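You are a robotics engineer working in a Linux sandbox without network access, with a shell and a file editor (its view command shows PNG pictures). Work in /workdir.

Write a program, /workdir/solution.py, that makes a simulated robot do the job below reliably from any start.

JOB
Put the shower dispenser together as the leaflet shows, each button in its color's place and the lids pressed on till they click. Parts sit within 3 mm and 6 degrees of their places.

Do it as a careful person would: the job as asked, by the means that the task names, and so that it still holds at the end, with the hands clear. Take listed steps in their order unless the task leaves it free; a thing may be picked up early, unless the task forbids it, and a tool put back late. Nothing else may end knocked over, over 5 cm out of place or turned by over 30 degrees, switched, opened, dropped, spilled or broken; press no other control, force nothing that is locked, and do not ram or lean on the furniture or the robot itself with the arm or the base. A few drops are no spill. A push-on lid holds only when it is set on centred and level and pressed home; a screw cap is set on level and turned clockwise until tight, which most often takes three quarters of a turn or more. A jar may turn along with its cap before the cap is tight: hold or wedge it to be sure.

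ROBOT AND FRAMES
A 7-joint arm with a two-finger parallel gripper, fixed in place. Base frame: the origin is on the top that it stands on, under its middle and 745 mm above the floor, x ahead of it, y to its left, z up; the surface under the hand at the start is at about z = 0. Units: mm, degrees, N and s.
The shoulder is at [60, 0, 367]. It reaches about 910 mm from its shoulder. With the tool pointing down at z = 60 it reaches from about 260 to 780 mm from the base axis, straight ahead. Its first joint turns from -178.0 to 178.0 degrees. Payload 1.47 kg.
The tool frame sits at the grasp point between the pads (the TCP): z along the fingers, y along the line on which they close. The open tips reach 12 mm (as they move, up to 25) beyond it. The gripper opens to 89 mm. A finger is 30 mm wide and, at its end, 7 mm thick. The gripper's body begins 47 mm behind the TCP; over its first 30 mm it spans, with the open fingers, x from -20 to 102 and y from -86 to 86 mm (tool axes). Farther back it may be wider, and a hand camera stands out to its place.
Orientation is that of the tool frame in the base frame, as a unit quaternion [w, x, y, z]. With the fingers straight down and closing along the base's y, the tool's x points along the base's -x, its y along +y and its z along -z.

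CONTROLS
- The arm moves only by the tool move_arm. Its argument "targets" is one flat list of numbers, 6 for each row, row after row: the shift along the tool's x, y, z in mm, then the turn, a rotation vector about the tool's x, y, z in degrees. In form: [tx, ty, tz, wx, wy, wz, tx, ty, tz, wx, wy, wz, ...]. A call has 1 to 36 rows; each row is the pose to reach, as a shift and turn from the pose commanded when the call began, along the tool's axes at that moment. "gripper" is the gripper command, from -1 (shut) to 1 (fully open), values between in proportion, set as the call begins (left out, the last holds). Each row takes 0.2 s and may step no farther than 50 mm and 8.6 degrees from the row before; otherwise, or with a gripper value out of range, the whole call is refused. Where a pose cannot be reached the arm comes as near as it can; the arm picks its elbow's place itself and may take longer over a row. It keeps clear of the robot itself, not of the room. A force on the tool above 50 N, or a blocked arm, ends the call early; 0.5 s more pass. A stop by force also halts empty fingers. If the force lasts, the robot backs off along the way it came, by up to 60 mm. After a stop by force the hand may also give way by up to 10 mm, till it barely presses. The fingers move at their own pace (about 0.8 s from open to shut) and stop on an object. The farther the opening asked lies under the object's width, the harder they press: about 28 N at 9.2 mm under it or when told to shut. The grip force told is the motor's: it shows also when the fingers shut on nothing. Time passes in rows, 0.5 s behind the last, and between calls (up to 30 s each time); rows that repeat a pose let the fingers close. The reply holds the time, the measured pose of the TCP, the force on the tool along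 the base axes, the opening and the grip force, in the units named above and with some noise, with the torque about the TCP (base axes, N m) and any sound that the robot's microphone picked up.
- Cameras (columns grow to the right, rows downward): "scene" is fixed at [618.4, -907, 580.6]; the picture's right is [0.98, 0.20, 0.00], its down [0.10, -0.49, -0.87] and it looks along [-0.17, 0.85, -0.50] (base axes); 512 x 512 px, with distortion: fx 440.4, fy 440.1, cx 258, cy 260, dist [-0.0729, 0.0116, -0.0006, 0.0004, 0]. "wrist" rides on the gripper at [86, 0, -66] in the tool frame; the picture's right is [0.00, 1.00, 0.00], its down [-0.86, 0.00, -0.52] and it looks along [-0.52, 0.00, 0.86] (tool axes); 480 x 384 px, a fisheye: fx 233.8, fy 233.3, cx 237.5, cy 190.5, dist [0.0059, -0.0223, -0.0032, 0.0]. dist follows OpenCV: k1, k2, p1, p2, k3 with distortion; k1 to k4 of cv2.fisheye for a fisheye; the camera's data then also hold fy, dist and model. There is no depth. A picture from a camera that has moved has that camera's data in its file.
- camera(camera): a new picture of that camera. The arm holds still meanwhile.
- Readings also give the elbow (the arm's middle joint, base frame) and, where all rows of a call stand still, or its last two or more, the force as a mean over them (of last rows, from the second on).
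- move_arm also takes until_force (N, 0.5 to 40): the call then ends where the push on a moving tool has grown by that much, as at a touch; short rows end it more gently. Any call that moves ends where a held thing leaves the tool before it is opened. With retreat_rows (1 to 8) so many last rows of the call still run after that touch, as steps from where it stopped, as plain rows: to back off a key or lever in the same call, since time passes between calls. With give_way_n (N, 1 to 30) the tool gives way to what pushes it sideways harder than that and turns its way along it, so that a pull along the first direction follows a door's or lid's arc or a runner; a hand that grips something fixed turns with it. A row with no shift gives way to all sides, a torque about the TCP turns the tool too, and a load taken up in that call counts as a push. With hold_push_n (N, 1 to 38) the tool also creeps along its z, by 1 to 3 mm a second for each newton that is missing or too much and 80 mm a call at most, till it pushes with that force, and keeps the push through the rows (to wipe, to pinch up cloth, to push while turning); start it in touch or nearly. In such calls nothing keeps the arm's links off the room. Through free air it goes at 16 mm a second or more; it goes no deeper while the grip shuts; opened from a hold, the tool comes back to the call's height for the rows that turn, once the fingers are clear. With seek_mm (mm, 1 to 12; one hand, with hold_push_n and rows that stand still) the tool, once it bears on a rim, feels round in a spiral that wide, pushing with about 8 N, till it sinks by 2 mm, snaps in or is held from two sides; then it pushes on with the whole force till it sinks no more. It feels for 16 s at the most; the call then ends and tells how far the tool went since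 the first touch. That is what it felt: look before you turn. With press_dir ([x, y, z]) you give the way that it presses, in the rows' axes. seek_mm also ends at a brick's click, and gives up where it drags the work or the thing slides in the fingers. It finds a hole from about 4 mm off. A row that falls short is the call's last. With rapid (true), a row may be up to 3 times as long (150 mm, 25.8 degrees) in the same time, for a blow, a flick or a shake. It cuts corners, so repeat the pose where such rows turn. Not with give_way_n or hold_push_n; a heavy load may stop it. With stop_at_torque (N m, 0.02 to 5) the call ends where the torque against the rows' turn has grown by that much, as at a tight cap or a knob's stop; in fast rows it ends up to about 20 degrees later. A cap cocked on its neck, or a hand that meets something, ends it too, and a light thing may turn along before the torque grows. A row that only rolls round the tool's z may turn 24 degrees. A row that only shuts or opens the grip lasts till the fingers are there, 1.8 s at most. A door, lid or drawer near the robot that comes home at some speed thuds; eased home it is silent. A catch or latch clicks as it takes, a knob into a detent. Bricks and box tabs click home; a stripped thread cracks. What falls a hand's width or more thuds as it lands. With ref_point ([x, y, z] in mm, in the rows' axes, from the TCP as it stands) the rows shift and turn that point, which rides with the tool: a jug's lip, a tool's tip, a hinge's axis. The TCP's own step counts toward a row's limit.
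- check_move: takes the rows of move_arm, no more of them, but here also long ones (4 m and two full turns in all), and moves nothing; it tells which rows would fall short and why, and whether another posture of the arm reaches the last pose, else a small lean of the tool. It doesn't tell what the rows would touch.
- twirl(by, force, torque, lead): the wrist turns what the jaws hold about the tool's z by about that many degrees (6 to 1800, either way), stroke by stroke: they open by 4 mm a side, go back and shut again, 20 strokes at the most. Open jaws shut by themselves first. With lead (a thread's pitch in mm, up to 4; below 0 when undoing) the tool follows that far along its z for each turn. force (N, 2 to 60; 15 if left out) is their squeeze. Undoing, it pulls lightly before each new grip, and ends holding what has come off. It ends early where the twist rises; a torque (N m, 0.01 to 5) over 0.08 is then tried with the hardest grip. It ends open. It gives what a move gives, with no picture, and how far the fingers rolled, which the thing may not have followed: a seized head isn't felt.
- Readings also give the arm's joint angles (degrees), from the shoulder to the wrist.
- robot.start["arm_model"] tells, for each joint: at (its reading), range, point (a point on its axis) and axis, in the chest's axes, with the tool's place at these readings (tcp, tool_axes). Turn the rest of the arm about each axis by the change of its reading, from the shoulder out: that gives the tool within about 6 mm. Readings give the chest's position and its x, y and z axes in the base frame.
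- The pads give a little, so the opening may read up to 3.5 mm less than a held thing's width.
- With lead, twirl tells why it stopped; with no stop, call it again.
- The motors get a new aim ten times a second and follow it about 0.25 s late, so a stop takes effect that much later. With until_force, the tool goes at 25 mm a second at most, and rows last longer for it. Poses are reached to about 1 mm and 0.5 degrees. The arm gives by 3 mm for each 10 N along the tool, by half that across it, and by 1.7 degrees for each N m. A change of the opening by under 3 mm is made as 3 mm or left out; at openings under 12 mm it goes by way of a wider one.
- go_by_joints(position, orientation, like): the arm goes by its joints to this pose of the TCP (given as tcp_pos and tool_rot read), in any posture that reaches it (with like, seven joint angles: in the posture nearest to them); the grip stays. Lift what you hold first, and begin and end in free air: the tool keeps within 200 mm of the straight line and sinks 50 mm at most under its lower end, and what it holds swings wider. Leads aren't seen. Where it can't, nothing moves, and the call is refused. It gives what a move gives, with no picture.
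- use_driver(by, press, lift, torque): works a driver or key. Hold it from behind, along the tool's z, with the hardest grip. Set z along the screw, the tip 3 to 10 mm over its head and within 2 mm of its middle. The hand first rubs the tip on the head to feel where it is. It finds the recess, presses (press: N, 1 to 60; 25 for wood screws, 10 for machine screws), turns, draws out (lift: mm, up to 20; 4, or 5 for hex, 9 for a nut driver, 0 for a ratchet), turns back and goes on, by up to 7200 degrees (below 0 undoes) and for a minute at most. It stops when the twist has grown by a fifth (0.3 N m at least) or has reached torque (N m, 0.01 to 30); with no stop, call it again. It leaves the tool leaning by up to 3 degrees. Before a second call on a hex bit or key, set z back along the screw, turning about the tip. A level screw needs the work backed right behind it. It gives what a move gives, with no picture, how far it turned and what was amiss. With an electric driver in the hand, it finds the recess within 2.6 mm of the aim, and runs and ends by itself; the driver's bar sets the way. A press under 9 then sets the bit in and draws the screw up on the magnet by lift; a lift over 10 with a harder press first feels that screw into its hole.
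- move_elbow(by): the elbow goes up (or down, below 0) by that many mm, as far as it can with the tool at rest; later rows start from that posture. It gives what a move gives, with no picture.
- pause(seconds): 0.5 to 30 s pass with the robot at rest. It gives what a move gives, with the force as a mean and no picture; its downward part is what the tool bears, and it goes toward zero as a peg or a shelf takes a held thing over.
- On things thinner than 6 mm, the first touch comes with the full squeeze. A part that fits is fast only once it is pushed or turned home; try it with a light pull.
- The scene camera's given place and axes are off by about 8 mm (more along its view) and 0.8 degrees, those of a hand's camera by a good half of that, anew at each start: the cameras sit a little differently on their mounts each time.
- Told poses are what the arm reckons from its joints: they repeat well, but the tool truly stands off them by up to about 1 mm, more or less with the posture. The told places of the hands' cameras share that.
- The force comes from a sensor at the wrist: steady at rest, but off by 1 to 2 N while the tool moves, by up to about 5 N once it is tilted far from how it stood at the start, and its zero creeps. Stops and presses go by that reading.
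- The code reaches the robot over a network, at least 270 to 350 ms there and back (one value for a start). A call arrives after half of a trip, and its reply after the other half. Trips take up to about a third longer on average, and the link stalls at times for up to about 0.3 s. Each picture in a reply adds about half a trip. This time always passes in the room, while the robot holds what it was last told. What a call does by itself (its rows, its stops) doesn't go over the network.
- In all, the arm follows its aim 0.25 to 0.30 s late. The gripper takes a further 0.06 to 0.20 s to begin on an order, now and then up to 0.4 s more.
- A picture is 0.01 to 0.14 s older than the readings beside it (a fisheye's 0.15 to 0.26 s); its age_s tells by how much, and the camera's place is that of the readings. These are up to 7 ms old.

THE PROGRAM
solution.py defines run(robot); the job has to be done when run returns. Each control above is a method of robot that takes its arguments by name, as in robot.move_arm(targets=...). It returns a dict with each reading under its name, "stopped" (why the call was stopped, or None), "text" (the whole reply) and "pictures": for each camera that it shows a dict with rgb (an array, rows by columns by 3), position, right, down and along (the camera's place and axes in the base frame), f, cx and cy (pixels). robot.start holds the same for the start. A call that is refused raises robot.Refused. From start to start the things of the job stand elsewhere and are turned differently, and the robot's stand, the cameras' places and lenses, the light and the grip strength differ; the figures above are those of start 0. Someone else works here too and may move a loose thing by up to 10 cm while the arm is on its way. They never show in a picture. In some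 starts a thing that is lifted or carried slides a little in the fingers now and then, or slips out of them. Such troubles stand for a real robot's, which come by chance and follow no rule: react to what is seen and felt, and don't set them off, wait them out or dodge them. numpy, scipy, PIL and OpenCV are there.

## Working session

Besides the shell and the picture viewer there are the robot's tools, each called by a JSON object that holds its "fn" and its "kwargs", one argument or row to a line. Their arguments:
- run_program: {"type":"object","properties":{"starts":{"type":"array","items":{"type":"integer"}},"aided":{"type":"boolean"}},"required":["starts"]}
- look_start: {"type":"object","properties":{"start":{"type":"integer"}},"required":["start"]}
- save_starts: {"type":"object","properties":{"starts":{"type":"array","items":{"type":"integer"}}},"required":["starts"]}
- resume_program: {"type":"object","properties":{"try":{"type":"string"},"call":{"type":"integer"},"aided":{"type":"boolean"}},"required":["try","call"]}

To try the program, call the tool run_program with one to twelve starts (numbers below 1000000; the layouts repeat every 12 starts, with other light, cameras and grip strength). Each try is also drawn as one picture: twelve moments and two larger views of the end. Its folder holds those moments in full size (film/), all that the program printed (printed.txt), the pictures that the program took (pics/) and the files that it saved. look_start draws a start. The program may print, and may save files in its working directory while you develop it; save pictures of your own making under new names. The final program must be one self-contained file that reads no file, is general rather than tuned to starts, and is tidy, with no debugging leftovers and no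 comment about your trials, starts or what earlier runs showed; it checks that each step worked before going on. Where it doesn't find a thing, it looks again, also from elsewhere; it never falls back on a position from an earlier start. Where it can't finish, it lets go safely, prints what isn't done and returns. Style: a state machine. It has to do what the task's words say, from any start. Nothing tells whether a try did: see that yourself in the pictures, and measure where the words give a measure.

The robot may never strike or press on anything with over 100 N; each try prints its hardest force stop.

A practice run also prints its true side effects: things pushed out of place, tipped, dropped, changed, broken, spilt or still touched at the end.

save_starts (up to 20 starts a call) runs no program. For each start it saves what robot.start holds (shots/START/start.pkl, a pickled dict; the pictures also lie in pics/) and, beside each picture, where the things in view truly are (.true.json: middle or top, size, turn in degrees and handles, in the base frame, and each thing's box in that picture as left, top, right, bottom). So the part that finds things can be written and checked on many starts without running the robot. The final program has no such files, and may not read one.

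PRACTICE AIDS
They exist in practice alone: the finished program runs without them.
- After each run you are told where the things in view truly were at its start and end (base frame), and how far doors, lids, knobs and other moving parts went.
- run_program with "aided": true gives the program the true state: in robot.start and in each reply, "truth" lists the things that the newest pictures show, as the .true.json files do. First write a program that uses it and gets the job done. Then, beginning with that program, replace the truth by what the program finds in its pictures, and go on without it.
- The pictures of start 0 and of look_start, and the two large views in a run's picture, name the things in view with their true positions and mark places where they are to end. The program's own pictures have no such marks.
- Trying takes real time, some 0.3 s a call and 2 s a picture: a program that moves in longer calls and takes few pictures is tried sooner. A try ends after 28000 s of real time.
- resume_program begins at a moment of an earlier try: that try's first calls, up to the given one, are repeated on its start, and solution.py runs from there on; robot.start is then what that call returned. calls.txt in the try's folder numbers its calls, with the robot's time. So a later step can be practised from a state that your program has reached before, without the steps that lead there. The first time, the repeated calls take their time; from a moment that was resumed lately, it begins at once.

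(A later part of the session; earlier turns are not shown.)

```bash
cd /workdir && cat src/c_view.py src/d_plan.py src/e_arm.py
```

```text
# ---------------------------------------------------------------- pictures

# The wrist camera in the tool frame; its axes are right, down and along.
WRIST_CAMERA = Pose((86.4, 0.0, -67.0), rot(1, -31.1) @ rot(2, 90))


def finger_reach(opening):
    """How far the fingertips stand beyond the TCP."""
    return np.sqrt(55.0 ** 2 - (opening / 2 - 9) ** 2) - 30


def finger_boxes(opening):
    half, tip = opening / 2, finger_reach(opening)
    right = np.array([[-15.7, 15.7, half, half + 7.2, tip - 46, tip],
                      [-9, 9, half, half + 14, tip - 50, tip - 10],
                      [-16, 16, half - 3, half + 19, tip - 62, tip - 39],
                      [-9, 9, half, half + 32, -90, tip - 50],
                      [-9, 9, half, min(half + 48, 86), -90, tip - 58]])
    left = right[:, [0, 1, 3, 2, 4, 5]] * [1, 1, -1, -1, 1, 1]
    return np.concatenate([right, left])


PALM = np.array([[-20, 32, -51, 51, -100, -47], [-37, 38, -51, 51, -152, -90]], float)
FITTINGS = np.array([[70, 108, -17, 17, -100, -56], [35, 80, -7, 7, -128, -80], [-56, -20, -18, 18, -122, -82]], float)


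class View:
    """A picture with its camera.

    `mount` corrects the told camera pose along its own axes; its seventh number is how many
    pixels a bright area spills over a black one."""

    def __init__(self, picture, opening=None, mount=np.zeros(7)):
        self.rgb = np.asarray(picture["rgb"])
        self.size = np.array(self.rgb.shape[1::-1])
        axes = np.array([picture["right"], picture["down"], picture["along"]], float).T
        self.told = Pose(picture["position"], Rotation.from_matrix(axes).as_matrix())
        self.focal = np.array([picture["f"], picture.get("fy", picture["f"])])
        self.centre = np.array([picture["cx"], picture["cy"]])
        self.dist = np.array(picture.get("dist", np.zeros(5)), float)
        self.fisheye = picture.get("model") == "fisheye"
        self.opening = opening
        self.tool = self.told @ WRIST_CAMERA.inv()
        self.smooth = cv2.GaussianBlur(self.rgb.astype(np.float32), (0, 0), 0.6)
        self.set_mount(mount)

    def set_mount(self, mount):
        self.mount = mount
        self.camera = self.told.nudged(mount[:6])
        self.eye = self.camera.p

    def project(self, points, camera=None):
        local = (camera or self.camera).to_local(points)
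        k, across, depth = self.dist, local[..., :2], local[..., 2]
        if self.fisheye:
            r = norm(across) + 1e-9
            t = np.arctan2(r, depth)
            bent = np.where(t < 1.3, t * np.polyval([k[3], k[2], k[1], k[0], 1], t * t), 9.0)
            return across * (bent / r)[..., None] * self.focal + self.centre
        flat = across / np.maximum(depth, 1e-3)[..., None]
        x, y = flat[..., 0], flat[..., 1]
        r2 = np.minimum(x * x + y * y, 2.0)
        skew = np.stack([2 * k[2] * x * y + k[3] * (r2 + 2 * x * x), k[2] * (r2 + 2 * y * y) + 2 * k[3] * x * y], -1)
        bent = flat * np.polyval([k[4], k[1], k[0], 1], r2)[..., None] + np.clip(skew, -0.1, 0.1)
        return np.clip(bent * self.focal + self.centre, -1e4, 1e4)

    def in_frame(self, pixels, border=3):
        inside = ((pixels > border) & (pixels < self.size - 1 - border)).all(-1)
        return inside & (norm(pixels - self.centre) < 0.51 * self.size[0] - border) if self.fisheye else inside

    def behind_hand(self, points, grow):
        if self.opening is None:
            return np.zeros(len(points), bool)
        hand = np.concatenate([finger_boxes(self.opening), PALM + [0, 4, -4, 4, 0, 4]])
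        return sight_blocked(self.tool.to_local(points), self.tool.to_local(self.eye), hand, grow)

    def sees(self, points, solids=(), grow=3.0):
        """Which points show in the picture, hidden neither by the hand nor by (pose, boxes) pairs."""
        seen = self.in_frame(self.project(points))
        seen[seen] = ~self.behind_hand(points[seen], grow)
        for pose, boxes in solids:
            seen[seen] = ~sight_blocked(pose.to_local(points[seen]), pose.to_local(self.eye), boxes, grow)
        return seen

    def sample(self, image, points):
        return sample(image, self.project(points))

    def chroma(self):
        """Per pixel: warmth (red over blue), lean (magenta over green) and brightness, as logarithms."""
        r, g, b = np.log(cv2.GaussianBlur(self.smooth, (0, 0), 0.6) + 8).transpose(2, 0, 1)
        return np.stack([r - b, r + b - 2 * g, (r + g + b) / 3], -1)

    def lightness(self):
        return np.log(self.smooth + 8).mean(-1)

    def bare(self):
        """The chroma that the bare wooden top would have at each pixel."""
        chroma = self.chroma
        warmth, lean = chroma[..., 0], chroma[..., 1]
        brown = (warmth > 0.3) & (warmth < 1.3) & (lean > -0.15) & (lean < 0.35)
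        if brown.mean() < 0.01:
            return np.broadcast_to(np.float32([0.7, 0.05, 4.4]), chroma.shape)
        typical = np.median(chroma[brown & (warmth >= np.percentile(warmth[brown], 30))], 0)
        expected = np.broadcast_to(typical, chroma.shape)
        for _ in range(3):
            ratio = warmth / expected[..., 0]
            wood = (ratio > 0.72) & (ratio < 1.4) & (np.abs(lean - expected[..., 1]) < 0.15)
            wood = cv2.erode(wood.astype(np.float32), np.ones((5, 5)))
            weight = cv2.blur(cv2.blur(wood, (35, 35)), (35, 35))[..., None]
            total = cv2.blur(cv2.blur(chroma * wood[..., None], (35, 35)), (35, 35))
            expected = (total + 0.02 * typical) / (weight + 0.02)
        return expected

    def foreign(self):
        """Per pixel, from 0 where it shows bare wood to 1 where it shows something else."""
        ratio = self.chroma[..., 0] / self.bare[..., 0]
        _, lean, brightness = (self.chroma - self.bare).transpose(2, 0, 1)
        signs = [(0.85 - ratio) / 0.3, (ratio - 1.3) / 0.3, (np.abs(lean) - 0.12) / 0.15, (brightness - 0.3) / 0.25]
        return np.clip(np.max(signs, 0), 0, 1).astype(np.float32)

    def vivid(self):
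        """Per pixel, from 0 for wood and greys to 1 for a strong colour."""
        warmth, lean = self.chroma[..., 0], self.chroma[..., 1] - self.bare[..., 1]
        signs = [(warmth / self.bare[..., 0] - 1.25) / 0.3, (np.abs(lean) - 0.2) / 0.2, (-warmth - 0.4) / 0.3]
        return np.clip(np.max(signs, 0), 0, 1).astype(np.float32)

    def unlike_wall(self):
        """Per pixel, 1 where it is too green or too blue to show a wall."""
        return ((self.chroma[..., 0] < -0.25) | (self.chroma[..., 1] - self.bare[..., 1] < -0.25)).astype(np.float32)


def sample(image, pixels, how=cv2.INTER_LINEAR):
    """Values of an image at an array of pixel positions."""
    flat = pixels.reshape(-1, 2).astype(np.float32)
    padded = np.concatenate([flat, np.zeros((512 - len(flat) % 512, 2), np.float32)]).reshape(-1, 512, 2)
    values = cv2.remap(image, padded, None, how, borderMode=cv2.BORDER_REPLICATE)
    return values.reshape((-1,) + image.shape[2:])[:len(flat)].reshape(pixels.shape[:-1] + image.shape[2:])


# ---------------------------------------------------------------- kinematics and clearance

SHOULDER = np.array([60.0, 0.0, 367.0])
UPPER_ARM = np.array([52.5, 0.0, 293.0])
FOREARM = np.array([77.5, 0.0, -342.5])
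WRIST_TO_TCP = np.array([76.0, 0.0, -246.8])
JOINT_LOW = np.array([-175.0, -116, -175, -3, -175, -95, -175])
JOINT_HIGH = np.array([175.0, 118, 175, 181, 175, 178, 175])
FLIP = np.diag([1.0, -1.0, -1.0])
LINK_BOXES = [np.array([[-35, 90, -55, 55, 130, 335]], float), np.array([[-45, 120, -55, 55, -385, 50]], float),
              np.array([[-45, 118, -50, 50, -100, 60]], float)]


def tool_axes(heading, lean=0.0):
    """Fingers down, the camera looking towards `heading`; `lean` tips the fingers that way too."""
    return rot(2, heading) @ rot(1, -lean) @ np.diag([-1.0, 1.0, -1.0])


def link_frames(q):
    """Origins and axes of the upper arm, forearm, wrist and tool for rows of joint angles."""
    upper = rot(2, q[:, 0]) @ rot(1, q[:, 1]) @ rot(2, q[:, 2])
    fore = upper @ rot(1, q[:, 3] - 180)
    hand = fore @ rot(2, -q[:, 4]) @ rot(1, q[:, 5])
    elbow = SHOULDER + upper @ UPPER_ARM
    wrist = elbow + fore @ FOREARM
    return [(np.tile(SHOULDER, (len(q), 1)), upper), (elbow, fore), (wrist, hand),
            (wrist + hand @ WRIST_TO_TCP, hand @ rot(2, -q[:, 6]) @ FLIP)]


def tool_at(q):
    origins, axes = link_frames(np.array([q]))[-1]
    return Pose(origins[0], axes[0])


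def postures(tool):
    """Joint angles that reach a tool pose, found for a sweep of the last joint, and how awkward they are."""
    q7 = np.arange(-168.0, 169.0, 3.0)
    hand = tool.R @ FLIP @ rot(2, q7)
    span = tool.p - hand @ WRIST_TO_TCP - SHOULDER
    a, b = norm(UPPER_ARM), norm(FOREARM)
    cosine = (a * a + b * b - norm(span) ** 2) / (2 * a * b)
    q7, hand, span, cosine = (v[np.abs(cosine) < 1] for v in (q7, hand, span, cosine))
    bend = np.degrees(np.arccos(cosine) - np.arcsin(UPPER_ARM[0] / a) - np.arcsin(FOREARM[0] / b))
    fore = rot(1, -bend)
    line = unit(UPPER_ARM + fore @ FOREARM)
    side = np.cross(Y, line)
    span, pitch_axis = unit(span), hand[:, :, 1]
    along = (pitch_axis * span).sum(1)
    across = pitch_axis - along[:, None] * span
    k = -(fore[:, :, 2] * line).sum(1) * along / ((fore[:, :, 2] * side).sum(1) * norm(across) + 1e-9)
    up = unit(Z - span * span[:, 2:])
    found, swivels = [], []
    for sign in (1, -1):
        out = k[:, None] * unit(across) + sign * np.sqrt(np.maximum(1 - k * k, 0))[:, None] * np.cross(span, unit(across))
        upper = np.stack([out, np.cross(span, out), span], -1) @ np.stack([side, np.cross(line, side), line], -2)
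        wrist = np.swapaxes(upper @ fore, 1, 2) @ hand
        q1, q2, q3, q5, q6 = np.degrees([
            np.arctan2(upper[:, 1, 2], upper[:, 0, 2]), np.arccos(np.clip(upper[:, 2, 2], -1, 1)),
            np.arctan2(upper[:, 2, 1], -upper[:, 2, 0]), np.arctan2(wrist[:, 0, 1], wrist[:, 1, 1]),
            np.arctan2(-wrist[:, 2, 0], wrist[:, 2, 2])])
        swivel = np.degrees(np.arccos(np.clip(-(out * up).sum(1), -1, 1)))
        for shoulder in ([q1, q2, q3], [wrap(q1 + 180), -q2, wrap(q3 + 180)]):
            found.append(np.stack([*shoulder, 180 - bend, q5, q6, q7], 1)[np.abs(k) <= 1])
            swivels.append(swivel[np.abs(k) <= 1])
    q, swivel = np.concatenate(found), np.concatenate(swivels)
    room = np.minimum(q - JOINT_LOW, JOINT_HIGH - q)
    cost = ((swivel / 35) ** 2 + (np.maximum(22 - room, 0) ** 2).sum(1) / 150 + (q[:, 2] / 110) ** 2
            + (q[:, 4] / 110) ** 2 + (np.maximum(45 - q[:, 3], 0) / 15) ** 2)
    usable = (room > 4).all(1) & (swivel < 75) & (q[:, 3] > 27)
    order = np.argsort(cost[usable])
    return q[usable][order], cost[usable][order]


def placed_boxes(origins, axes, boxes):
    """Centres, axes and half sizes of boxes that ride on each of several frames."""
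    centres = origins[:, None] + np.einsum("nij,kj->nki", axes, (boxes[:, 0:6:2] + boxes[:, 1:6:2]) / 2)
    halves = np.tile((boxes[:, 1:6:2] - boxes[:, 0:6:2]) / 2, (len(origins), 1))
    return centres.reshape(-1, 3), np.repeat(axes, len(boxes), 0), halves


class Obstacles:
    """Boxes to keep off, from (pose, boxes, margin) triples."""

    FAR = 60.0

    def __init__(self, solids):
        self.solids = list(solids)
        parts = [placed_boxes(pose.p[None], pose.R[None], boxes) for pose, boxes, _ in self.solids]
        self.centres, self.axes, self.halves = (np.concatenate(column) for column in zip(*parts))
        self.margins = np.concatenate([np.full(len(boxes), margin) for _, boxes, margin in self.solids])

    def clearance(self, origins, axes, boxes):
        """For each frame, the least gap (by separating axes) between its boxes and the obstacles."""
        centres, frames, halves = placed_boxes(origins, axes, boxes)
        offset = np.einsum("abi,bij->abj", centres[:, None] - self.centres, self.axes)
        rough = norm(np.maximum(np.abs(offset) - self.halves, 0)) - norm(halves)[:, None] - self.margins
        a, b = np.nonzero(rough < self.FAR)
        t, mine, theirs = offset[a, b], halves[a], self.halves[b]
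        R = np.swapaxes(self.axes[b], 1, 2) @ frames[a]
        own = np.swapaxes(R, 1, 2)
        crosses = np.cross(np.eye(3)[None, :, None], own[:, None]).reshape(-1, 9, 3)
        tests = unit(np.concatenate([np.broadcast_to(np.eye(3), own.shape), own, crosses], 1))
        gaps = np.abs(tests @ t[..., None]) - np.abs(tests) @ theirs[..., None] - np.abs(tests @ R) @ mine[..., None]
        gaps = np.where(norm(tests) > 0.5, gaps[..., 0], -np.inf).max(1) - self.margins[b]
        least = np.full(len(origins), self.FAR)
        np.minimum.at(least, a // len(boxes), gaps)
        return least

    def hand_clearance(self, origins, axes, opening, load=None):
        """The same for the hand at some tool frames; `load` is a held shape and its pose in the tool."""
        least = self.clearance(origins, axes, np.concatenate([finger_boxes(opening), PALM, FITTINGS]))
        if load:
            shape, held = load
            least = np.minimum(least, self.clearance(origins + axes @ held.p, axes @ held.R, shape.bulk))
        return least

    def tool_clearance(self, tools, opening, load=None):
        return self.hand_clearance(np.array([t.p for t in tools]), np.array([t.R for t in tools]), opening, load).min()

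    def link_clearance(self, q):
        frames = link_frames(q)
        return np.min([self.clearance(*frame, boxes) for frame, boxes in zip(frames, LINK_BOXES)], 0)

    def reach(self, tool, near=None):
        """Postures for a tool pose whose links stay clear, one of each family, the easiest first, with costs."""
        q, cost = postures(tool)
        if near is not None and len(q):
            apart = posture_gap(q, near)
            q, cost = q[apart < 50], (cost + (apart / 25) ** 2)[apart < 50]
        if not len(q):
            return []
        clear = self.link_clearance(q)
        cost = np.where(clear > 0, cost + (np.maximum(30 - clear, 0) / 15) ** 2, np.inf)
        found = []
        while cost.min() < np.inf and len(found) < 6:
            best = cost.argmin()
            found.append((q[best], cost[best]))
            cost[np.abs(q - q[best]).max(1) < 100] = np.inf
        return found

    def joint_path(self, start, goal, opening, load):
        """A free path between two postures, searched lazily over a map of easy postures, or None."""
        ends = np.array([goal, start])
        hand_margin = min(15.0, self.hand_clearance(*link_frames(ends)[-1], opening, load).min() - 4)
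        link_margin = min(8.0, self.link_clearance(ends).min() - 4)

        def clear(q):
            return ((self.hand_clearance(*link_frames(q)[-1], opening, load) > hand_margin)
                    & (self.link_clearance(q) > link_margin))

        def free(a, b):
            q = np.linspace(a, b, int(joint_travel(a, b) / 25) + 2)
            return clear(q[(len(q) - 1) % 5::5]).all() and clear(q).all()

        if free(start, goal):
            return [start, goal]
        nodes = easy_postures(ends)
        nodes = np.vstack([ends, nodes[clear(nodes)]])
        ahead = joint_travel(nodes, start)
        queue, leads_to, checks = [(0.0, 0.0, 0, 0)], {}, 0
        while queue and checks < 700:
            _, length, node, parent = heapq.heappop(queue)
            if node in leads_to:
                continue
            checks += 1
            if not free(nodes[parent], nodes[node]):
                continue
            leads_to[node] = parent
            if node == 1:
                chain = [node]
                while chain[-1]:
                    chain.append(leads_to[chain[-1]])
                return shortened(list(nodes[chain]), free)
            steps = joint_travel(nodes[node], nodes) + 60
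            for other in {1, *np.argsort(steps)[:25]}:
                heapq.heappush(queue, (length + steps[other] + 1.5 * ahead[other], length + steps[other], other, node))
        return None


def easy_postures(ends, count=400):
    """Random postures with the fingers down: all round the shoulder, and close to some given postures."""
    chance = np.random.default_rng()
    q = chance.uniform([-172, -45, 0, 70, 0, 0, ends[:, 6].min()], [172, 35, 0, 172, 0, 0, ends[:, 6].max()], (count, 7))
    q[:, 2] = chance.normal(0, 30, count)
    down = link_frames(q)[1][1][:, 2]
    q[:, 4], q[:, 5] = np.degrees([np.arctan2(-down[:, 1], down[:, 0]), np.arccos(down[:, 2])])
    close = ends[chance.integers(len(ends), size=count // 2)] + chance.normal(0, [10, 10, 10, 10, 5, 8, 0], (count // 2, 7))
    q = np.vstack([q[np.abs(q[:, 4]) < 80], close])
    return q[((q > JOINT_LOW) & (q < JOINT_HIGH)).all(1)]


def shortened(path, free):
    if len(path) < 3:
        return path
    last = next(k for k in range(len(path) - 1, 0, -1) if k == 1 or free(path[0], path[k]))
    return path[:1] + shortened(path[last:], free)


def posture_gap(q, other):
    """The largest joint difference; joints 1 and 3 count as one while they line up."""
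    step = q - other
    apart = np.abs(step)
    apart[:, 0] = np.abs(step[:, 0] + step[:, 2] * np.cos(np.radians(other[1])))
    apart[:, 2] *= max(abs(np.sin(np.radians(other[1]))), 0.3)
    return apart.max(1)


def joint_travel(start, end):
    """A rough bound in mm on how far the hand moves between two postures."""
    return norm((end - start) * [9, 9, 7, 8, 4, 5, 2])


# ---------------------------------------------------------------- the arm


class Setback(Exception):
    """A step did not work out; `spot` is where the table needs a new look, if anywhere."""

    def __init__(self, reason, spot=None):
        super().__init__(reason)
        self.spot = spot


class Arm:
    """Moves the robot in the base frame and keeps its latest readings.

    `load` is the held shape with its pose in the tool frame, or None."""

    WIDE = 88.9

    def __init__(self, robot):
        self.robot = robot
        self.mount = np.zeros(7)
        self.load = None
        self.grip_width = 0.0
        self.take_readings(robot.start)

    def take_readings(self, reply):
        w, x, y, z = reply["tool_rot"]
        self.pose = Pose(reply["tcp_pos"], Rotation.from_quat([x, y, z, w]).as_matrix())
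        self.joints = np.array(reply["joint angles"], float)
        self.opening = float(reply["width"])
        self.force = np.array(reply["ft_force"], float)
        self.clicked = "click" in reply["text"]
        if self.load and self.opening < self.grip_width - 5:
            name, self.load = self.load[0].name, None
            raise Setback(f"the {name} slipped out of the fingers", self.pose.p)
        return reply["stopped"]

    def rows(self, target, step):
        twist = self.pose.twist_to(target)
        count = int(np.clip(np.ceil(norm(twist[:3]) / step), 1, 30))
        count = int(max(count, np.ceil(norm(twist[:3]) / 48), np.ceil(norm(twist[3:]) / 8)))
        return [twist * (k + 1) / count for k in range(count)]

    def move(self, target, step=25.0, settle=1, opening=None, **options):
        """A straight move; returns why it was stopped, or None."""
        rows = self.rows(target, step)
        if opening is not None:
            options["gripper"] = float(np.clip(2 * opening / self.WIDE - 1, -1, 1))
        return self.take_readings(self.robot.move_arm(targets=np.ravel(rows + rows[-1:] * settle).tolist(), **options))

    def reach(self, target, **options):
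        """A straight move that has to arrive."""
        stopped = self.move(target, **options)
        distance, angle = self.pose.gap(target)
        if distance > 5 or angle > 3:
            raise Setback(f"the arm fell {distance:.0f} mm short ({stopped})", self.pose.p)

    def shift(self, shift):
        """A short step without any turn, after which the force is read at rest."""
        return self.take_readings(self.robot.move_arm(targets=[*(shift @ self.pose.R).tolist(), 0, 0, 0] * 3))

    def set_opening(self, opening):
        self.move(self.pose, settle=4, opening=opening)

    def follow(self, path):
        """Goes along a joint path in legs short enough to stay near their straight lines; False if one is refused."""
        for start, end in zip(path, path[1:]):
            for q in np.linspace(start, end, self.legs(start, end) + 1)[1:]:
                tool = tool_at(q)
                x, y, z, w = Rotation.from_matrix(tool.R).as_quat().tolist()
                try:
                    reply = self.robot.go_by_joints(position=tool.p.tolist(), orientation=[w, x, y, z], like=q.tolist())
                except self.robot.Refused:
                    return False
                if self.take_readings(reply) and self.pose.gap(tool)[0] > 5:
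                    raise Setback(f"the arm was stopped on its way ({reply['stopped']})", self.pose.p)
                if posture_gap(self.joints[None], q)[0] > 12:
                    return False
        return True

    @staticmethod
    def legs(start, end):
        for count in range(1, 8):
            tcp = link_frames(np.linspace(start, end, 2 * count + 1))[-1][0]
            bulge = tcp[1::2] - (tcp[:-1:2] + tcp[2::2]) / 2
            if norm(bulge).max() < 90 and bulge[:, 2].min() > -25:
                break
        return count

    def look(self):
        view = View(self.robot.camera(camera="wrist")["pictures"]["wrist"], self.opening, self.mount)
        self.pose = view.tool
        return view
```

```bash
cd /workdir && cat src/f_table.py src/g_fit.py src/h_find.py
```

```text
# ---------------------------------------------------------------- the table top

BASE = Pose()
SURVEY_HEIGHT = 470.0


class TableMap:
    """Where the wooden top lies and where things stand on it, gathered from several pictures."""

    CELL, HALF = 5.0, 1100.0

    def __init__(self):
        axis = np.arange(-self.HALF, self.HALF + 1, self.CELL)
        self.shape = (len(axis), len(axis))
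        self.points = grid(axis, axis, [2.0])
        self.wood = np.zeros(len(self.points), bool)
        self.open = np.zeros(len(self.points), bool)
        self.frame, self.half = BASE, np.zeros(2)
        self.forget()

    def forget(self):
        """Drops what is known of the things on the top."""
        self.covered = np.ones(len(self.points), np.float32)
        self.looks = np.zeros(len(self.points))

    def add(self, view, solids):
        slant = norm(self.points[:, :2] - view.eye[:2]) / view.eye[2]
        cells = np.flatnonzero(slant < (2.2 if view.fisheye else 5.0))
        cells = cells[view.sees(self.points[cells], solids)]
        self.wood[cells] |= view.sample(view.foreign, self.points[cells]) < 0.3
        self.open[cells] |= view.sample(view.unlike_wall, self.points[cells]) > 0.5
        if view.fisheye:
            cells = cells[slant[cells] < 1.2]
            foreign = view.sample(cv2.dilate(view.foreign, np.ones((3, 3))), self.points[cells])
            self.covered[cells] = np.minimum(self.covered[cells], foreign)
            self.looks[cells] += 1
        self._outline()

    def _outline(self):
        wood = cv2.morphologyEx(self.wood.reshape(self.shape).astype(np.uint8), cv2.MORPH_OPEN, np.ones((7, 7)))
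        _, labels = cv2.connectedComponents(cv2.dilate(wood, np.ones((9, 9))))
        labels = labels.ravel() * wood.ravel()
        near = labels[(norm(self.points) < 700) & (labels > 0)]
        if not len(near):
            return
        top = self.points[labels == np.bincount(near).argmax(), :2]
        _, _, angle = cv2.minAreaRect(top.astype(np.float32))
        local = top @ rot(2, angle)[:2, :2]
        low, high = np.percentile(local, [0.3, 99.7], axis=0)
        self.frame = Pose.flat(0, 0, angle) @ Pose((*(low + high) / 2, 0))
        self.half = (high - low) / 2

    def match(self, inside, outside, free):
        """The pose at which the box `inside` lies best on covered, `free` cells and the box `outside` on wood."""
        known = (self.looks > 0) & (self.inset(self.points) > 0)
        covered = np.where(known, np.where(free, 2 * self.covered - 1, -1), 0).astype(np.float32).reshape(self.shape)
        wood = np.where(known, 1 - self.covered, 0).astype(np.float32).reshape(self.shape)
        axis = np.arange(-280, 281, self.CELL)
        offsets, best = grid(axis, axis, [1.0]), (-np.inf, None)
        for yaw in range(0, 360, 3):
            core, rim = (box_distance(offsets @ rot(2, yaw), np.array([[*box, 0, 2.0]])) < 0 for box in (inside, outside))
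            kernels = [(k / k.sum()).astype(np.float32).reshape(len(axis), -1) for k in (core, rim & ~core)]
            score = (cv2.filter2D(covered, -1, kernels[0]) + 0.5 * cv2.filter2D(wood, -1, kernels[1])).ravel()
            if score.max() > best[0]:
                best = score.max(), Pose.flat(*self.points[score.argmax(), :2], yaw)
        return best[1]

    def inset(self, points):
        """How far points lie inside the table's edges."""
        return (self.half - np.abs(self.frame.to_local(points)[..., :2])).min(-1)

    def walls(self):
        """Boxes beyond the edges: a wall right there, unless the floor or another table was seen past the edge."""
        plate, seen = self.frame.to_local(box_corners(MOUNT[0])), self.frame.to_local(self.points[self.open])
        walls = []
        for axis, sign in itertools.product((0, 1), (-1, 1)):
            beyond = sign * seen[:, axis] - self.half[axis]
            past = (beyond > 100) & (beyond < 200) & (np.abs(seen[:, 1 - axis]) < self.half[1 - axis])
            if (sign * plate[:, axis]).max() > self.half[axis] - 30:
                limits = [(280, 2000)]
            else:
                limits = [(50, 290), (170, 2000)] if past.sum() * self.CELL ** 2 > 15000 else [(15, 2000)]
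            for gap, height in limits:
                box = np.array([-3000.0, 3000, -3000, 3000, -100, height])
                box[2 * axis:2 * axis + 2] = sorted([sign * (self.half[axis] + gap), sign * 3000])
                walls.append(box)
        return np.array(walls)

    def survey_poses(self, focus, radius, solids):
        """Overhead tool poses with the area in mm^2 that each would show of the top not yet seen twice, best first."""
        wanted = (self.looks < 2) & (self.inset(self.points) > 20) & (norm(self.points - focus) < radius)
        points = self.points[wanted & (norm(self.points - SHOULDER * X) < 920)][::23]
        choices = []
        for bearing, reach in itertools.product(range(0, 360, 15), (260, 330, 450, 600, 720)):
            R = tool_axes(bearing + 180, -31.0 if reach > 400 else -18.0)
            eye = SHOULDER * X + rot(2, bearing) @ X * reach + SURVEY_HEIGHT * Z
            tool = Pose(eye - R @ WRIST_CAMERA.p, R)
            sight = (tool @ WRIST_CAMERA).to_local(points)
            slope = sight[:, :2] / np.maximum(sight[:, 2:], 1)
            slant = norm(points[:, :2] - eye[:2]) / eye[2]
            seen = (slant < 1.0) & (slope[:, 1] > -0.95) & (slope[:, 1] < 0.45)
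            for pose, boxes in solids:
                seen[seen] = ~sight_blocked(pose.to_local(points[seen]), pose.to_local(eye), boxes, 3.0)
            if self.inset(eye) > 0:
                choices.append(((1.2 - 0.4 * slant[seen]).sum() * 23 * self.CELL ** 2, tool))
        return sorted(choices, key=lambda choice: -choice[0])


# ---------------------------------------------------------------- fitting shapes to edges

ON_TABLE = np.array([10.0, 10.0, 0.4, 0.15, 0.15, 15.0])
MOUNT_SPREAD = np.array([4.0, 4.0, 7.0, 0.5, 0.5, 0.5, 1.0])
VIEW_SPREAD = np.array([0.3, 0.3, 0.3, 0.05, 0.05, 0.05])


class Marks:
    """The edges found in a picture, within `reach` pixels of where a shape's own edges should show."""

    def __init__(self, view, shape, pose, reach, solids=()):
        eye = pose.to_local(view.eye)
        points, facing, contour = shape.outline(eye)
        shown = np.flatnonzero(facing)
        shown = shown[~sight_blocked(shape.point[shown], eye, shape.opaque, -0.15)]
        shown = shown[view.sees(pose.to_world(points[shown]), solids, grow=1.5)]
        pixels = view.project(pose.to_world(points[shown]))
        along = view.project(pose.to_world(points[shown] + shape.tangent[shown])) - pixels
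        normal = unit(along)[:, ::-1] * [1, -1]
        keep = (norm(along) > 0.25 * view.focal[0] / norm(points[shown] - eye)) & view.in_frame(pixels, reach + 3)
        keep &= ~self._crowded(pixels, normal, shape.edge[shown], contour[shown])
        self.view, self.index = view, shown[keep]
        self.points, self.normal, self.contour = points[self.index], normal[keep], contour[self.index]
        self.offset, self.strength, self.contrast = self._search(view.smooth, pixels[keep], self.normal, reach)
        self.found = pixels[keep] + self.normal * self.offset[:, None]

    @staticmethod
    def _crowded(pixels, normal, edge, contour):
        """Marks too close beside another edge to be told from it; a contour prevails over a crease."""
        crowded = np.zeros(len(pixels), bool)
        a, b = cKDTree(pixels).query_pairs(5.0, output_type="ndarray").T
        gap = np.abs(((pixels[a] - pixels[b]) * normal[a]).sum(1))
        beside = (edge[a] != edge[b]) & (np.abs((normal[a] * normal[b]).sum(1)) > 0.8) & (gap < 2.5)
        crowded[a[beside & ~contour[a]]] = crowded[b[beside & ~contour[b]]] = True
        return crowded

    @staticmethod
    def _search(image, pixels, normal, reach):
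        steps = np.arange(-reach - 2, reach + 2.01, 0.25)
        line = pixels[:, None] + normal[:, None] * steps[:, None]
        aside = (normal[:, ::-1] * [1, -1])[:, None]
        profile = sum(sample(image, line + k * aside, cv2.INTER_CUBIC) for k in (-1, 0, 1)) / 3
        slope, steps = norm(profile[:, 4:] - profile[:, :-4]), steps[2:-2]
        peaks = (slope[:, 1:-1] >= slope[:, :-2]) & (slope[:, 1:-1] > slope[:, 2:]) & (np.abs(steps[1:-1]) <= reach)
        merit = peaks * slope[:, 1:-1] * np.exp(-1.1 * (steps[1:-1] / reach) ** 2)
        rows, best = np.arange(len(pixels))[:, None], merit.argmax(1)[:, None] + 1
        window = np.clip(best + np.arange(-5, 6), 0, len(steps) - 1)
        weight = np.maximum(slope[rows, window] - 0.5 * slope[rows, best], 0) + 1e-9
        sides = profile[rows, np.clip(best + [-5, 9], 0, len(steps) + 3)].mean(-1) + 10
        strength = slope[rows, best][:, 0] / (sides.mean(1) + 30) * (merit.max(1) > 0)
        return (weight * steps[window]).sum(1) / weight.sum(1), strength, (sides[:, 1] - sides[:, 0]) / sides.sum(1)

    @property
    def weight(self):
        return np.clip((self.strength - 0.04) / 0.2, 0, 1)

    @property
    def agreement(self):
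        """Per mark, from 0 to 1: how clearly an edge shows right where it should."""
        miss = self.offset + self.view.mount[6] * self.contrast
        return np.clip((self.strength - 0.03) / 0.09, 0, 1) * np.exp(-0.5 * (miss / 0.9) ** 2)

    def linearise(self, pose, camera, spill):
        """Residuals in pixels, their gradients by the marks' places, and those places."""
        world = pose.to_world(self.points)
        moved = self.view.project(world[:, None] + np.vstack([np.zeros(3), 0.1 * np.eye(3)]), camera)
        across = ((moved - self.found[:, None]) * self.normal[:, None]).sum(-1)
        return across[:, 0] - spill * self.contrast, (across[:, 1:] - across[:, :1]) / 0.1, world


def twist_gradient(gradient, world, frame):
    """Gradients by a shift and a turn of points along the axes of a frame."""
    local = gradient @ frame.R
    return np.hstack([local, np.radians(np.cross(frame.to_local(world), local))])


def agreement(shape, pose, views, solids=()):
    """The share of a shape's visible contours that show in the pictures, and how many marks there are."""
    marks = [Marks(view, shape, pose, 2.0, solids) for view in views]
    values = np.concatenate([m.agreement[m.contour] for m in marks])
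    return values.sum() / (len(values) + 3), len(values)


def fit(shape, pose, views, solids=(), spread=ON_TABLE, frame=None, reaches=(5, 3, 2, 1.5), calibrate=False):
    """The pose that lays a shape's edges best on those in the pictures.

    It may shift and turn along the axes of `frame` by about `spread`. With `calibrate` the
    camera's mount is fitted too, and set in the views."""
    frame = frame or Pose(pose.to_world(shape.middle) * [1, 1, 0])
    relative, mount = frame.inv() @ pose, views[0].mount
    prior = np.concatenate([np.zeros(6), mount * (not calibrate), np.zeros(6 * len(views))])
    spreads = np.concatenate([spread, MOUNT_SPREAD if calibrate else [1e-3] * 6 + [0.2],
                              np.tile(VIEW_SPREAD if len(views) > 1 else [1e-3] * 6, len(views))])
    x = np.concatenate([np.zeros(6), mount, np.zeros(6 * len(views))])
    for reach in reaches:
        marks = [Marks(view, shape, frame.nudged(x[:6]) @ relative, reach, solids) for view in views]
        for _ in range(3):
            moved = frame.nudged(x[:6])
            matrix, vector = np.diag(spreads ** -2.0), (x - prior) / spreads ** 2
            for k, mark in enumerate(marks):
                columns = np.r_[0:13, 13 + 6 * k:19 + 6 * k]
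                camera = mark.view.told.nudged(x[6:12]).nudged(x[columns[13:]])
                residual, gradient, world = mark.linearise(moved @ relative, camera, x[12])
                by_camera = -twist_gradient(gradient, world, camera)
                J = np.hstack([twist_gradient(gradient, world, moved), by_camera, -mark.contrast[:, None], by_camera])
                weight = mark.weight / (1 + (residual / (0.4 * reach)) ** 2) ** 2
                matrix[np.ix_(columns, columns)] += J.T @ (J * weight[:, None])
                vector[columns] += J.T @ (weight * residual)
            x = x - np.linalg.solve(matrix, vector)
        if calibrate:
            for view in views:
                view.set_mount(x[6:13])
    return frame.nudged(x[:6]) @ relative


# ---------------------------------------------------------------- finding things

KIT = (PUMP, BUTTON, CHAMBER, LID)


def clearest(views, point, solids, count):
    """The pictures that show a point on the table from nearest by."""
    around = point + grid([-25, 25], [-25, 25], [15])
    showing = [view for view in views if view.sees(around, solids).mean() > 0.7]
    return sorted(showing, key=lambda view: norm((view.eye - point) * [1.5, 1.5, 1]))[:count]


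class Patch:
    """A picture laid flat around a spot on the table, to try silhouettes on."""

    CELL, LEVEL, SIZE, SLIDE = 1.5, 20.0, 200, 16

    def __init__(self, view, spot, solids):
        self.eye, self.spot = view.eye, spot
        axis = (np.arange(self.SIZE) - self.SIZE / 2) * self.CELL
        points = grid(axis, axis, [self.LEVEL]) + [*spot[:2], 0]
        seen = view.sees(points[::2], solids, grow=1.0).repeat(2)
        foreign, vivid = view.sample(view.foreign, points), view.sample(view.vivid, points)
        self.evidence = [(np.where(seen, value - 0.6, -0.03)).astype(np.float32).reshape(self.SIZE, -1)
                         for value in (foreign - vivid, 0.55 * foreign + 0.45 * vivid - 0.35 * (foreign - vivid))]

    def scores(self, shape, pose):
        """The area in mm^2 that speaks for the shape's silhouette, for small shifts of the pose."""
        corners = pose.to_world(shape.corners)
        flat = self.eye[:2] + (corners - self.eye)[:, :2] * (self.LEVEL - self.eye[2]) / (corners[:, 2:] - self.eye[2])
        pixels = np.clip((flat - self.spot[:2]) / self.CELL + self.SIZE / 2, self.SLIDE, self.SIZE - self.SLIDE - 2)
        low, high = pixels.min(0).astype(int), pixels.max(0).astype(int) + 2
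        mask = np.zeros(high - low, np.float32)
        for box in ((pixels - low)[:, ::-1] * 16).astype(np.int32).reshape(-1, 8, 2):
            cv2.fillConvexPoly(mask, cv2.convexHull(box), 1.0, cv2.LINE_4, 4)
        (r0, c0), (r1, c1) = low - self.SLIDE, high + self.SLIDE
        return cv2.matchTemplate(self.evidence[shape is BUTTON][r0:r1, c0:c1], mask, cv2.TM_CCORR) * self.CELL ** 2


def guesses(patches, shape, rest):
    """The best poses of a shape in one of its rests, one for each quarter turn, with their scores."""
    found, spot = [], patches[0].spot
    for yaw in range(0, 360 // (shape.symmetry if rest == 0 else 1), 10):
        pose = shape.resting(rest, spot[0], spot[1], yaw)
        scores = sum(patch.scores(shape, pose) for patch in patches) / len(patches)
        shift = (np.array(np.unravel_index(scores.argmax(), scores.shape)) - Patch.SLIDE) * Patch.CELL
        found.append((float(scores.max()), pose.shifted([*shift, 0])))
    best = int(np.argmax([score for score, _ in found]))
    quarters = [[found[(best + quarter + k) % len(found)] for k in (-1, 0, 1)] for quarter in range(0, len(found), 9)]
    return [max(quarter, key=lambda guess: guess[0]) for quarter in quarters]


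def hue(pairs):
    """The direction of the strong colour at some points, from (view, points) pairs; None if there is none."""
    weights = np.concatenate([view.sample(view.vivid, points) for view, points in pairs])
    chroma = np.concatenate([view.sample(view.chroma, points)[:, :2] for view, points in pairs])
    return unit(weights @ (chroma - [0.15, 0])) if weights.mean() > 0.1 else None


def detail(shape, pose, views, solids=()):
    """How well the shape's light and dark marks show where they should; below 0 if they are missing."""
    total = 0.0
    for view, (normal, inner, outer, sign) in itertools.product(views, shape.signs):
        sight = pose.to_local(view.eye) - inner.mean(0)
        points = np.vstack([inner, outer])
        seen = view.sees(pose.to_world(points), solids, grow=1.0)
        if unit(sight) @ normal < 0.2 or seen[:len(inner)].mean() < 0.7 or seen[len(inner):].mean() < 0.45:
            continue
        light = view.sample(view.lightness, pose.to_world(points))
        step = light[:len(inner)][seen[:len(inner)]].mean() - light[len(inner):][seen[len(inner):]].mean()
        total += np.clip((step * sign - 0.07) / 0.1, -1, 1) * min(unit(sight) @ normal * 300 / norm(sight), 1)
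    return total


class Part:
    def __init__(self, shape, pose, hue=None):
        self.shape, self.pose, self.hue = shape, pose, hue

    @property
    def spot(self):
        return self.pose.to_world(self.shape.middle) * [1, 1, 0]


def recognise(spot, views, solids, shapes=KIT):
    """The part that lies near a spot on the table, or None."""
    views = clearest(views, spot, solids, 3)
    if not views:
        return None
    patches = [Patch(view, spot, solids) for view in views]
    around = spot + grid(np.linspace(-20, 20, 9), np.linspace(-20, 20, 9), [10])
    vivid = np.mean([view.sample(view.vivid, around) for view in views])
    shapes = [shape for shape in shapes if (vivid > 0.02 if shape is BUTTON else vivid < 0.25)]
    trials = [(score * (1.0 if rest == 0 else 0.9), shape, rest, pose) for shape in shapes
              for rest in range(len(shape.rests)) for score, pose in guesses(patches, shape, rest)]
    trials.sort(key=lambda trial: -trial[0])
    best = (0.0, None)
    for _, shape, rest, pose in [trial for trial in trials[:12] if trial[0] > max(0.7 * trials[0][0], 100)]:
        pose = fit(shape, pose, views, solids, reaches=(3, 2, 1.5))
        area = np.mean([patch.scores(shape, pose)[Patch.SLIDE, Patch.SLIDE] for patch in patches])
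        share = agreement(shape, pose, views, solids)[0]
        merit = area * (1.0 + share + 0.15 * detail(shape, pose, views, solids) / len(views)) * (1.0 if rest == 0 else 0.9)
        if share > 0.35 and area > 0.1 * shape.radius ** 2 and merit > best[0]:
            best = merit, Part(shape, pose)
    part = best[1]
    if part and part.shape is BUTTON:
        inside = part.pose.to_world(grid(np.linspace(-18, 18, 7), [-4, 4], [6, 15, 24]))
        part.hue = hue([(view, inside) for view in views])
        return None if part.hue is None else part
    return part
```

```bash
cd /workdir && cat src/i_grasp.py src/j_scene.py
```

```text
# ---------------------------------------------------------------- grasps

CARRY_HEIGHT = 112.0
# Leans of the fingers in degrees, each with how far the tips reach past the middle of the gripped faces.
LEANS = [(lean, 8) for lean in range(-60, 61, 15)] + [(-45, -3), (45, -3)]


class Grasp:
    """A way to hold a shape: the tool's pose in the shape's frame and the width between the pads."""

    def __init__(self, shape, tool, width):
        self.shape, self.tool, self.width = shape, tool, width
        self.load = shape, tool.inv()

    @property
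    def seats(self):
        """Whether the part can go into its seat in this grasp."""
        return self.tool.R[2, 2] < -0.8 and (abs(self.tool.R[0, 1]) > 0.9 or self.shape in (CHAMBER, LID))


def grasps(shape, pose):
    """Grasps on a shape as it lies, from above and leaning about the line on which the fingers close."""
    for axis, box in shape.grips:
        if abs(pose.R[2, axis]) > 0.2:
            continue
        corners = pose.to_world(box_corners(box))
        width, top = box[2 * axis + 1] - box[2 * axis], corners[:, 2].max()
        for sign, (lean, beyond) in itertools.product((1, -1), LEANS):
            closing = sign * pose.R[:, axis]
            down = unit(closing * closing[2] - Z)
            R = np.stack([np.cross(closing, down), closing, down], 1) @ rot(1, lean)
            tips = corners.mean(0)
            tips[2] = max(top - shape.depth, min(corners[:, 2].min(), 4.0), 4 + 15.7 * abs(R[2, 0]))
            tips += R[:, 2] * [beyond, beyond, 0]
            tool = Pose(tips - R[:, 2] * finger_reach(width), R)
            yield Grasp(shape, pose.inv() @ tool, width)


class Access:
    """A straight way in to a tool pose, from a hover pose that the arm can travel to."""

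    def __init__(self, tool, hover, opening, goals, cost):
        self.tool, self.hover, self.opening, self.goals, self.cost = tool, hover, opening, goals, cost


def lowest_point(tool, opening, load):
    boxes = [(tool, box) for box in [*finger_boxes(opening), *FITTINGS]]
    if load:
        boxes += [(tool @ load[1], box) for box in load[0].bulk]
    return min(frame.to_world(box_corners(box))[:, 2].min() for frame, box in boxes)


def access(pose, grasp, obstacles, travel, seat=None):
    """The best way to bring the hand to a grasp on a part at some pose and away again, or None.

    The hover pose is clear of the `travel` obstacles. Into a seat, the way is straight down."""
    tool = pose @ grasp.tool
    rise = CARRY_HEIGHT + 8 - lowest_point(tool, grasp.width, grasp.load)
    rise = max(rise, seat.entry + 40, 140 - pose.p[2]) if seat else rise
    for gap in (16.0, 10.0, 6.0):
        opening = min(grasp.width + gap, Arm.WIDE)
        room = min(obstacles.tool_clearance([tool], width) for width in (opening, grasp.width))
        if room > 0:
            break
    else:
        return None
    inner = obstacles.reach(tool)
    if not inner:
        return None
    best = None
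    for way in [Z, tool.R[:, 2] / tool.R[2, 2]] if tool.R[2, 2] > -0.99 and not seat else [Z]:
        line = [tool.shifted(way * height) for height in np.linspace(0, rise, 12)]
        if obstacles.tool_clearance(line, opening) < 0:
            continue
        if not seat and obstacles.tool_clearance(line[1:], grasp.width, grasp.load) < -2:
            continue
        if travel.tool_clearance(line[-1:], opening, grasp.load) < 2:
            continue
        goals = [(outer[0][0], (cost + outer[0][1]) / 2) for q, cost in inner for outer in [travel.reach(line[-1], q)] if outer]
        if goals:
            goals.sort(key=lambda goal: goal[1])
            cost = goals[0][1] + (16 - gap) / 5 + max(6 - room, 0) / 3 + (np.arccos(np.clip(-tool.R[2, 2], -1, 1)) / 0.45) ** 2
            if best is None or cost < best.cost:
                best = Access(tool, line[-1], opening, goals, cost)
    return best


class Planner:
    """Chooses grasps, and resting places for changing a grasp, in a scene."""

    REGRASP_COST = 7.0

    def __init__(self, scene, part):
        self.scene, self.part, self.shape = scene, part, part.shape
        self.near = scene.obstacles(without=part)
        self.travel = scene.obstacles(without=part, floor=CARRY_HEIGHT)

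    def picks(self, pose):
        """The grasps within reach on the part at some pose, with their ways in, the easiest first."""
        found = [(grasp, access(pose, grasp, self.near, self.travel)) for grasp in grasps(self.shape, pose)]
        return sorted([pair for pair in found if pair[1]], key=lambda pair: pair[1].cost)

    def seating(self, grasp, seat):
        """The best way into a seat with a grasp, as the seated pose and its access, or None."""
        found = []
        for quarter in range(self.shape.symmetry if grasp.seats else 0):
            pose = self.scene.stand @ seat.local @ Pose.flat(0, 0, 90 * quarter)
            way = access(pose, grasp, self.near, self.travel, seat)
            if way:
                way.cost += 1.0 + way.tool.R[:, 0] @ self.scene.stand.R[:, 1]
                found.append((pose, way))
        return min(found, key=lambda pair: pair[1].cost, default=None)

    def direct(self, pose, seats, picks=None):
        """Ways to take the part from a pose straight to a seat: cost, grasp, way in and seat."""
        found = []
        for grasp, way in [pair for pair in (self.picks(pose) if picks is None else picks) if pair[0].seats][:5]:
            options = [(self.seating(grasp, seat), seat) for seat in seats]
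            found += [(way.cost + option[1].cost, grasp, way, seat) for option, seat in options if option]
        return sorted(found, key=lambda plan: plan[0])

    def clearings(self):
        """A few well separated spots with room around them, in easy reach."""
        table = self.scene.table
        spots = grid(np.arange(-400, 700, 20), np.arange(-640, 641, 20), [25.0])
        reach, bearing = norm(spots[:, :2] - SHOULDER[:2]), np.arctan2(spots[:, 1], spots[:, 0] - SHOULDER[0])
        spots = spots[(reach > 270) & (reach < 590) & (np.abs(bearing) < 1.85) & (table.inset(spots) > 110)]
        room = np.min([box_distance(pose.to_local(spots), boxes) - (50 if boxes[:, 5].max() > 100 else 0)
                       for pose, boxes in self.scene.fixtures() + self.scene.others(self.part)], 0)
        merit = np.where(room > 50, np.minimum(room, 130) - 0.04 * norm(spots - self.scene.stand.p), -np.inf)
        found = []
        while len(found) < 3 and merit.max(initial=-np.inf) > -np.inf:
            found.append(spots[merit.argmax()])
            merit[norm(spots - found[-1]) < 120] = -np.inf
        return found

    def staging(self, grasp, seats):
        """Where to set the part down from a grasp so that it is nearest to going in: cost, pose and access."""
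        upright = sorted(range(len(self.shape.rests)), key=lambda rest: -round(self.shape.rests[rest][2, 2]))
        for rest in upright:
            R = self.shape.rests[rest] @ grasp.tool.R
            if abs(R[2, 1]) > 0.1 or R[2, 2] > -0.45:
                continue
            for spot in self.clearings():
                poses = [self.shape.resting(rest, spot[0], spot[1], yaw) for yaw in range(0, 360, 45)]
                ways = [(pose, access(pose, grasp, self.near, self.travel)) for pose in poses]
                for pose, way in sorted([pair for pair in ways if pair[1]], key=lambda pair: pair[1].cost)[:4]:
                    onward = self.direct(pose, seats) if rest == 0 and seats else []
                    if onward or rest or not seats:
                        turns = 1 - round(self.shape.rests[rest][2, 2])
                        return way.cost + self.REGRASP_COST * (1 + 3 * turns) + (onward[0][0] if onward else 0), pose, way
        return None

    def plans(self, seats):
        """Ways to begin with the part, the best first: cost, grasp, way in, and a seat or None for a regrasp."""
        picks = self.picks(self.part.pose)
        found = self.direct(self.part.pose, seats, picks)
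        if not found or found[0][0] > self.REGRASP_COST + 3:
            for grasp, way in picks[:3] if self.part.pose.R[2, 2] > 0.9 else picks:
                staged = self.staging(grasp, seats)
                found += [(way.cost + staged[0], grasp, way, None)] if staged else []
        return sorted(found, key=lambda plan: plan[0])


# ---------------------------------------------------------------- what is where

GROUND = np.array([[-3000, 3000, -3000, 3000, -100, 0]], float)


class Seat:
    """A part's place on the stand. The part first meets its guides `entry` mm above it."""

    def __init__(self, shape, bay, y, z, entry, press):
        self.shape, self.bay, self.entry, self.press = shape, bay, entry, press
        self.local = Pose((BAYS[bay], y, z))
        self.hue = None
        self.filled = False

    def takes(self, part, seats):
        if part.shape is not self.shape or part.hue is None:
            return part.shape is self.shape
        return self is max((seat for seat in seats if seat.hue is not None), key=lambda seat: seat.hue @ part.hue)

    def __str__(self):
        return f"{('left', 'middle', 'right')[self.bay]} {self.shape.name}"


class Scene:
    """The table, the stand with its seats in the leaflet's order, the leaflet and the loose parts."""

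    def __init__(self):
        self.table = TableMap()
        self.views = []
        self.stand = self.leaflet = None
        self.loose = []
        self.seats = [Seat(shape, bay, *place) for shape, *place in (
            (PUMP, SEAT_Y, SEAT_Z, 6.0, 9.0), (BUTTON, SEAT_Y - 48.0, SEAT_Z + 6.6, 22.7, 2.0),
            (CHAMBER, SEAT_Y, SEAT_Z + 34, 36.0, 9.0), (LID, SEAT_Y, SEAT_Z + 117.2, 6.8, 30.0)) for bay in range(3)]

    @property
    def easel(self):
        return self.leaflet @ LEAFLET_ON_EASEL.inv()

    def built(self):
        return [(self.stand @ seat.local, seat.shape.bulk) for seat in self.seats if seat.filled]

    def fixtures(self):
        solids = [(BASE, MOUNT)]
        if self.leaflet:
            solids += [(self.leaflet, LEAFLET.bulk), (self.easel, EASEL)]
        return solids + ([(self.stand, STAND.bulk), *self.built()] if self.stand else [])

    def others(self, part=None):
        return [(other.pose, other.shape.bulk) for other in self.loose if other is not part]

    def obstacles(self, without=None, floor=1.0):
        """Everything but one loose part; until the leaflet and the stand are found, all under their height."""
        solids = [(BASE, GROUND, floor if self.leaflet and self.stand else 290.0)]
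        solids += [(pose, boxes, 1.5) for pose, boxes in self.fixtures() + self.others(without)]
        return Obstacles(solids + [(self.table.frame, self.table.walls(), 0.0)])

    def missing(self):
        """How many parts are still needed but not known to lie anywhere."""
        free = [seat for seat in self.seats if not seat.filled]
        for part in self.loose:
            free = [seat for seat in free if seat is not next((s for s in free if s.takes(part, self.seats)), None)]
        return len(free)

    def add(self, view):
        self.views.append(view)
        self.table.add(view, self.fixtures())

    def redraw(self, mount):
        self.table.forget()
        for view in self.views:
            view.set_mount(mount)
            self.table.add(view, self.fixtures())

    def footprint(self, pose, boxes, margin):
        near = np.flatnonzero(norm(self.table.points - pose.p) < 400)
        heights = np.array([[0, 0, 0], [0, 0, 15], [0, 0, 30]])
        covered = np.zeros(len(self.table.points), bool)
        covered[near] = box_distance(pose.to_local(self.table.points[near, None] + heights), boxes).min(1) < margin
        return covered

    def find_leaflet(self):
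        free = np.ones(len(self.table.points), bool)
        pose = self.table.match([-205, 205, 0, 130], [-235, 235, -30, 60], free) @ LEAFLET_ON_EASEL
        pose = fit(LEAFLET, pose, self.views, self.fixtures(), reaches=(10, 8, 6, 4, 3, 2))
        self.leaflet = pose if agreement(LEAFLET, pose, self.views, self.fixtures())[0] > 0.3 else None
        return self.leaflet

    def find_stand(self, calibrate):
        """Finds the stand in the overviews, either way round."""
        self.stand, mount = None, self.views[0].mount
        free = ~self.footprint(self.easel, np.array([[-215, 215, 0, 300, 0, 10.0]]), 5)
        rough, best = self.table.match([-120, 120, -65, 65], [-140, 140, -85, 85], free), (0.4, None, mount)
        for yaw in (0, 180):
            pose = fit(STAND, rough @ Pose.flat(0, 0, yaw), self.views, self.fixtures(), reaches=(8, 6, 4, 3, 2, 1.5),
                       calibrate=calibrate)
            built = [(pose @ seat.local, seat.shape.bulk) for seat in self.seats if seat.filled]
            share = agreement(STAND, pose, self.views, self.fixtures() + built)[0]
            best = max(best, (share, pose, self.views[0].mount), key=lambda trial: trial[0])
            for view in self.views:
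                view.set_mount(mount)
        _, self.stand, mount = best
        self.redraw(mount)
        return self.stand

    def read_leaflet(self, views):
        """Takes the buttons' colours, from left to right, from the leaflet's plan view."""
        bars = [self.leaflet.to_world(grid(x + np.linspace(-14, 14, 15), [0], np.linspace(34, 54, 11))) for x in PLAN_BARS]
        solids = [solid for solid in self.fixtures() if solid[1] is not EASEL and solid[0] is not self.leaflet]
        views = [view for view in views if view.sees(np.vstack(bars), solids).all()
                 and unit(self.leaflet.to_local(view.eye))[1] < -0.3]
        for view in sorted(views, key=lambda view: norm(view.eye - bars[1][0])):
            hues = [hue([(view, bar)]) for bar in bars]
            if all(h is not None for h in hues) and all(a @ b < 0.8 for a, b in itertools.combinations(hues, 2)):
                for seat in self.seats:
                    seat.hue = hues[seat.bay] if seat.shape is BUTTON else None
                return True
        return False

    def find_parts(self):
        """Makes out the loose parts wherever the overviews show the top covered by something unknown."""
        table = self.table
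        unknown = (table.covered > 0.5) & (table.looks > 0) & (table.inset(table.points) > 12)
        unknown &= ~self.footprint(self.stand, STAND.bulk[:1], 8) & ~self.footprint(self.easel, EASEL[:1], 8)
        for pose, boxes in self.others():
            unknown &= ~self.footprint(pose, boxes, 14)
        for _ in range(30):
            thickness = cv2.distanceTransform(unknown.reshape(table.shape).astype(np.uint8), cv2.DIST_L2, 5)
            thickness = cv2.blur(thickness, (3, 3)).ravel() * unknown
            if thickness.max() < 1.0 or not self.missing():
                break
            spot = table.points[thickness.argmax()]
            part = recognise(spot, self.views, self.fixtures() + self.others())
            unknown &= norm(table.points - spot) > 18
            before = self.missing()
            if part and self.obstacles(floor=-50).clearance(part.pose.p[None], part.pose.R[None], part.shape.bulk)[0] > -6:
                self.loose.append(part)
                unknown &= ~self.footprint(part.pose, part.shape.bulk, 14)
                if self.missing() == before:
                    self.loose.pop()
```

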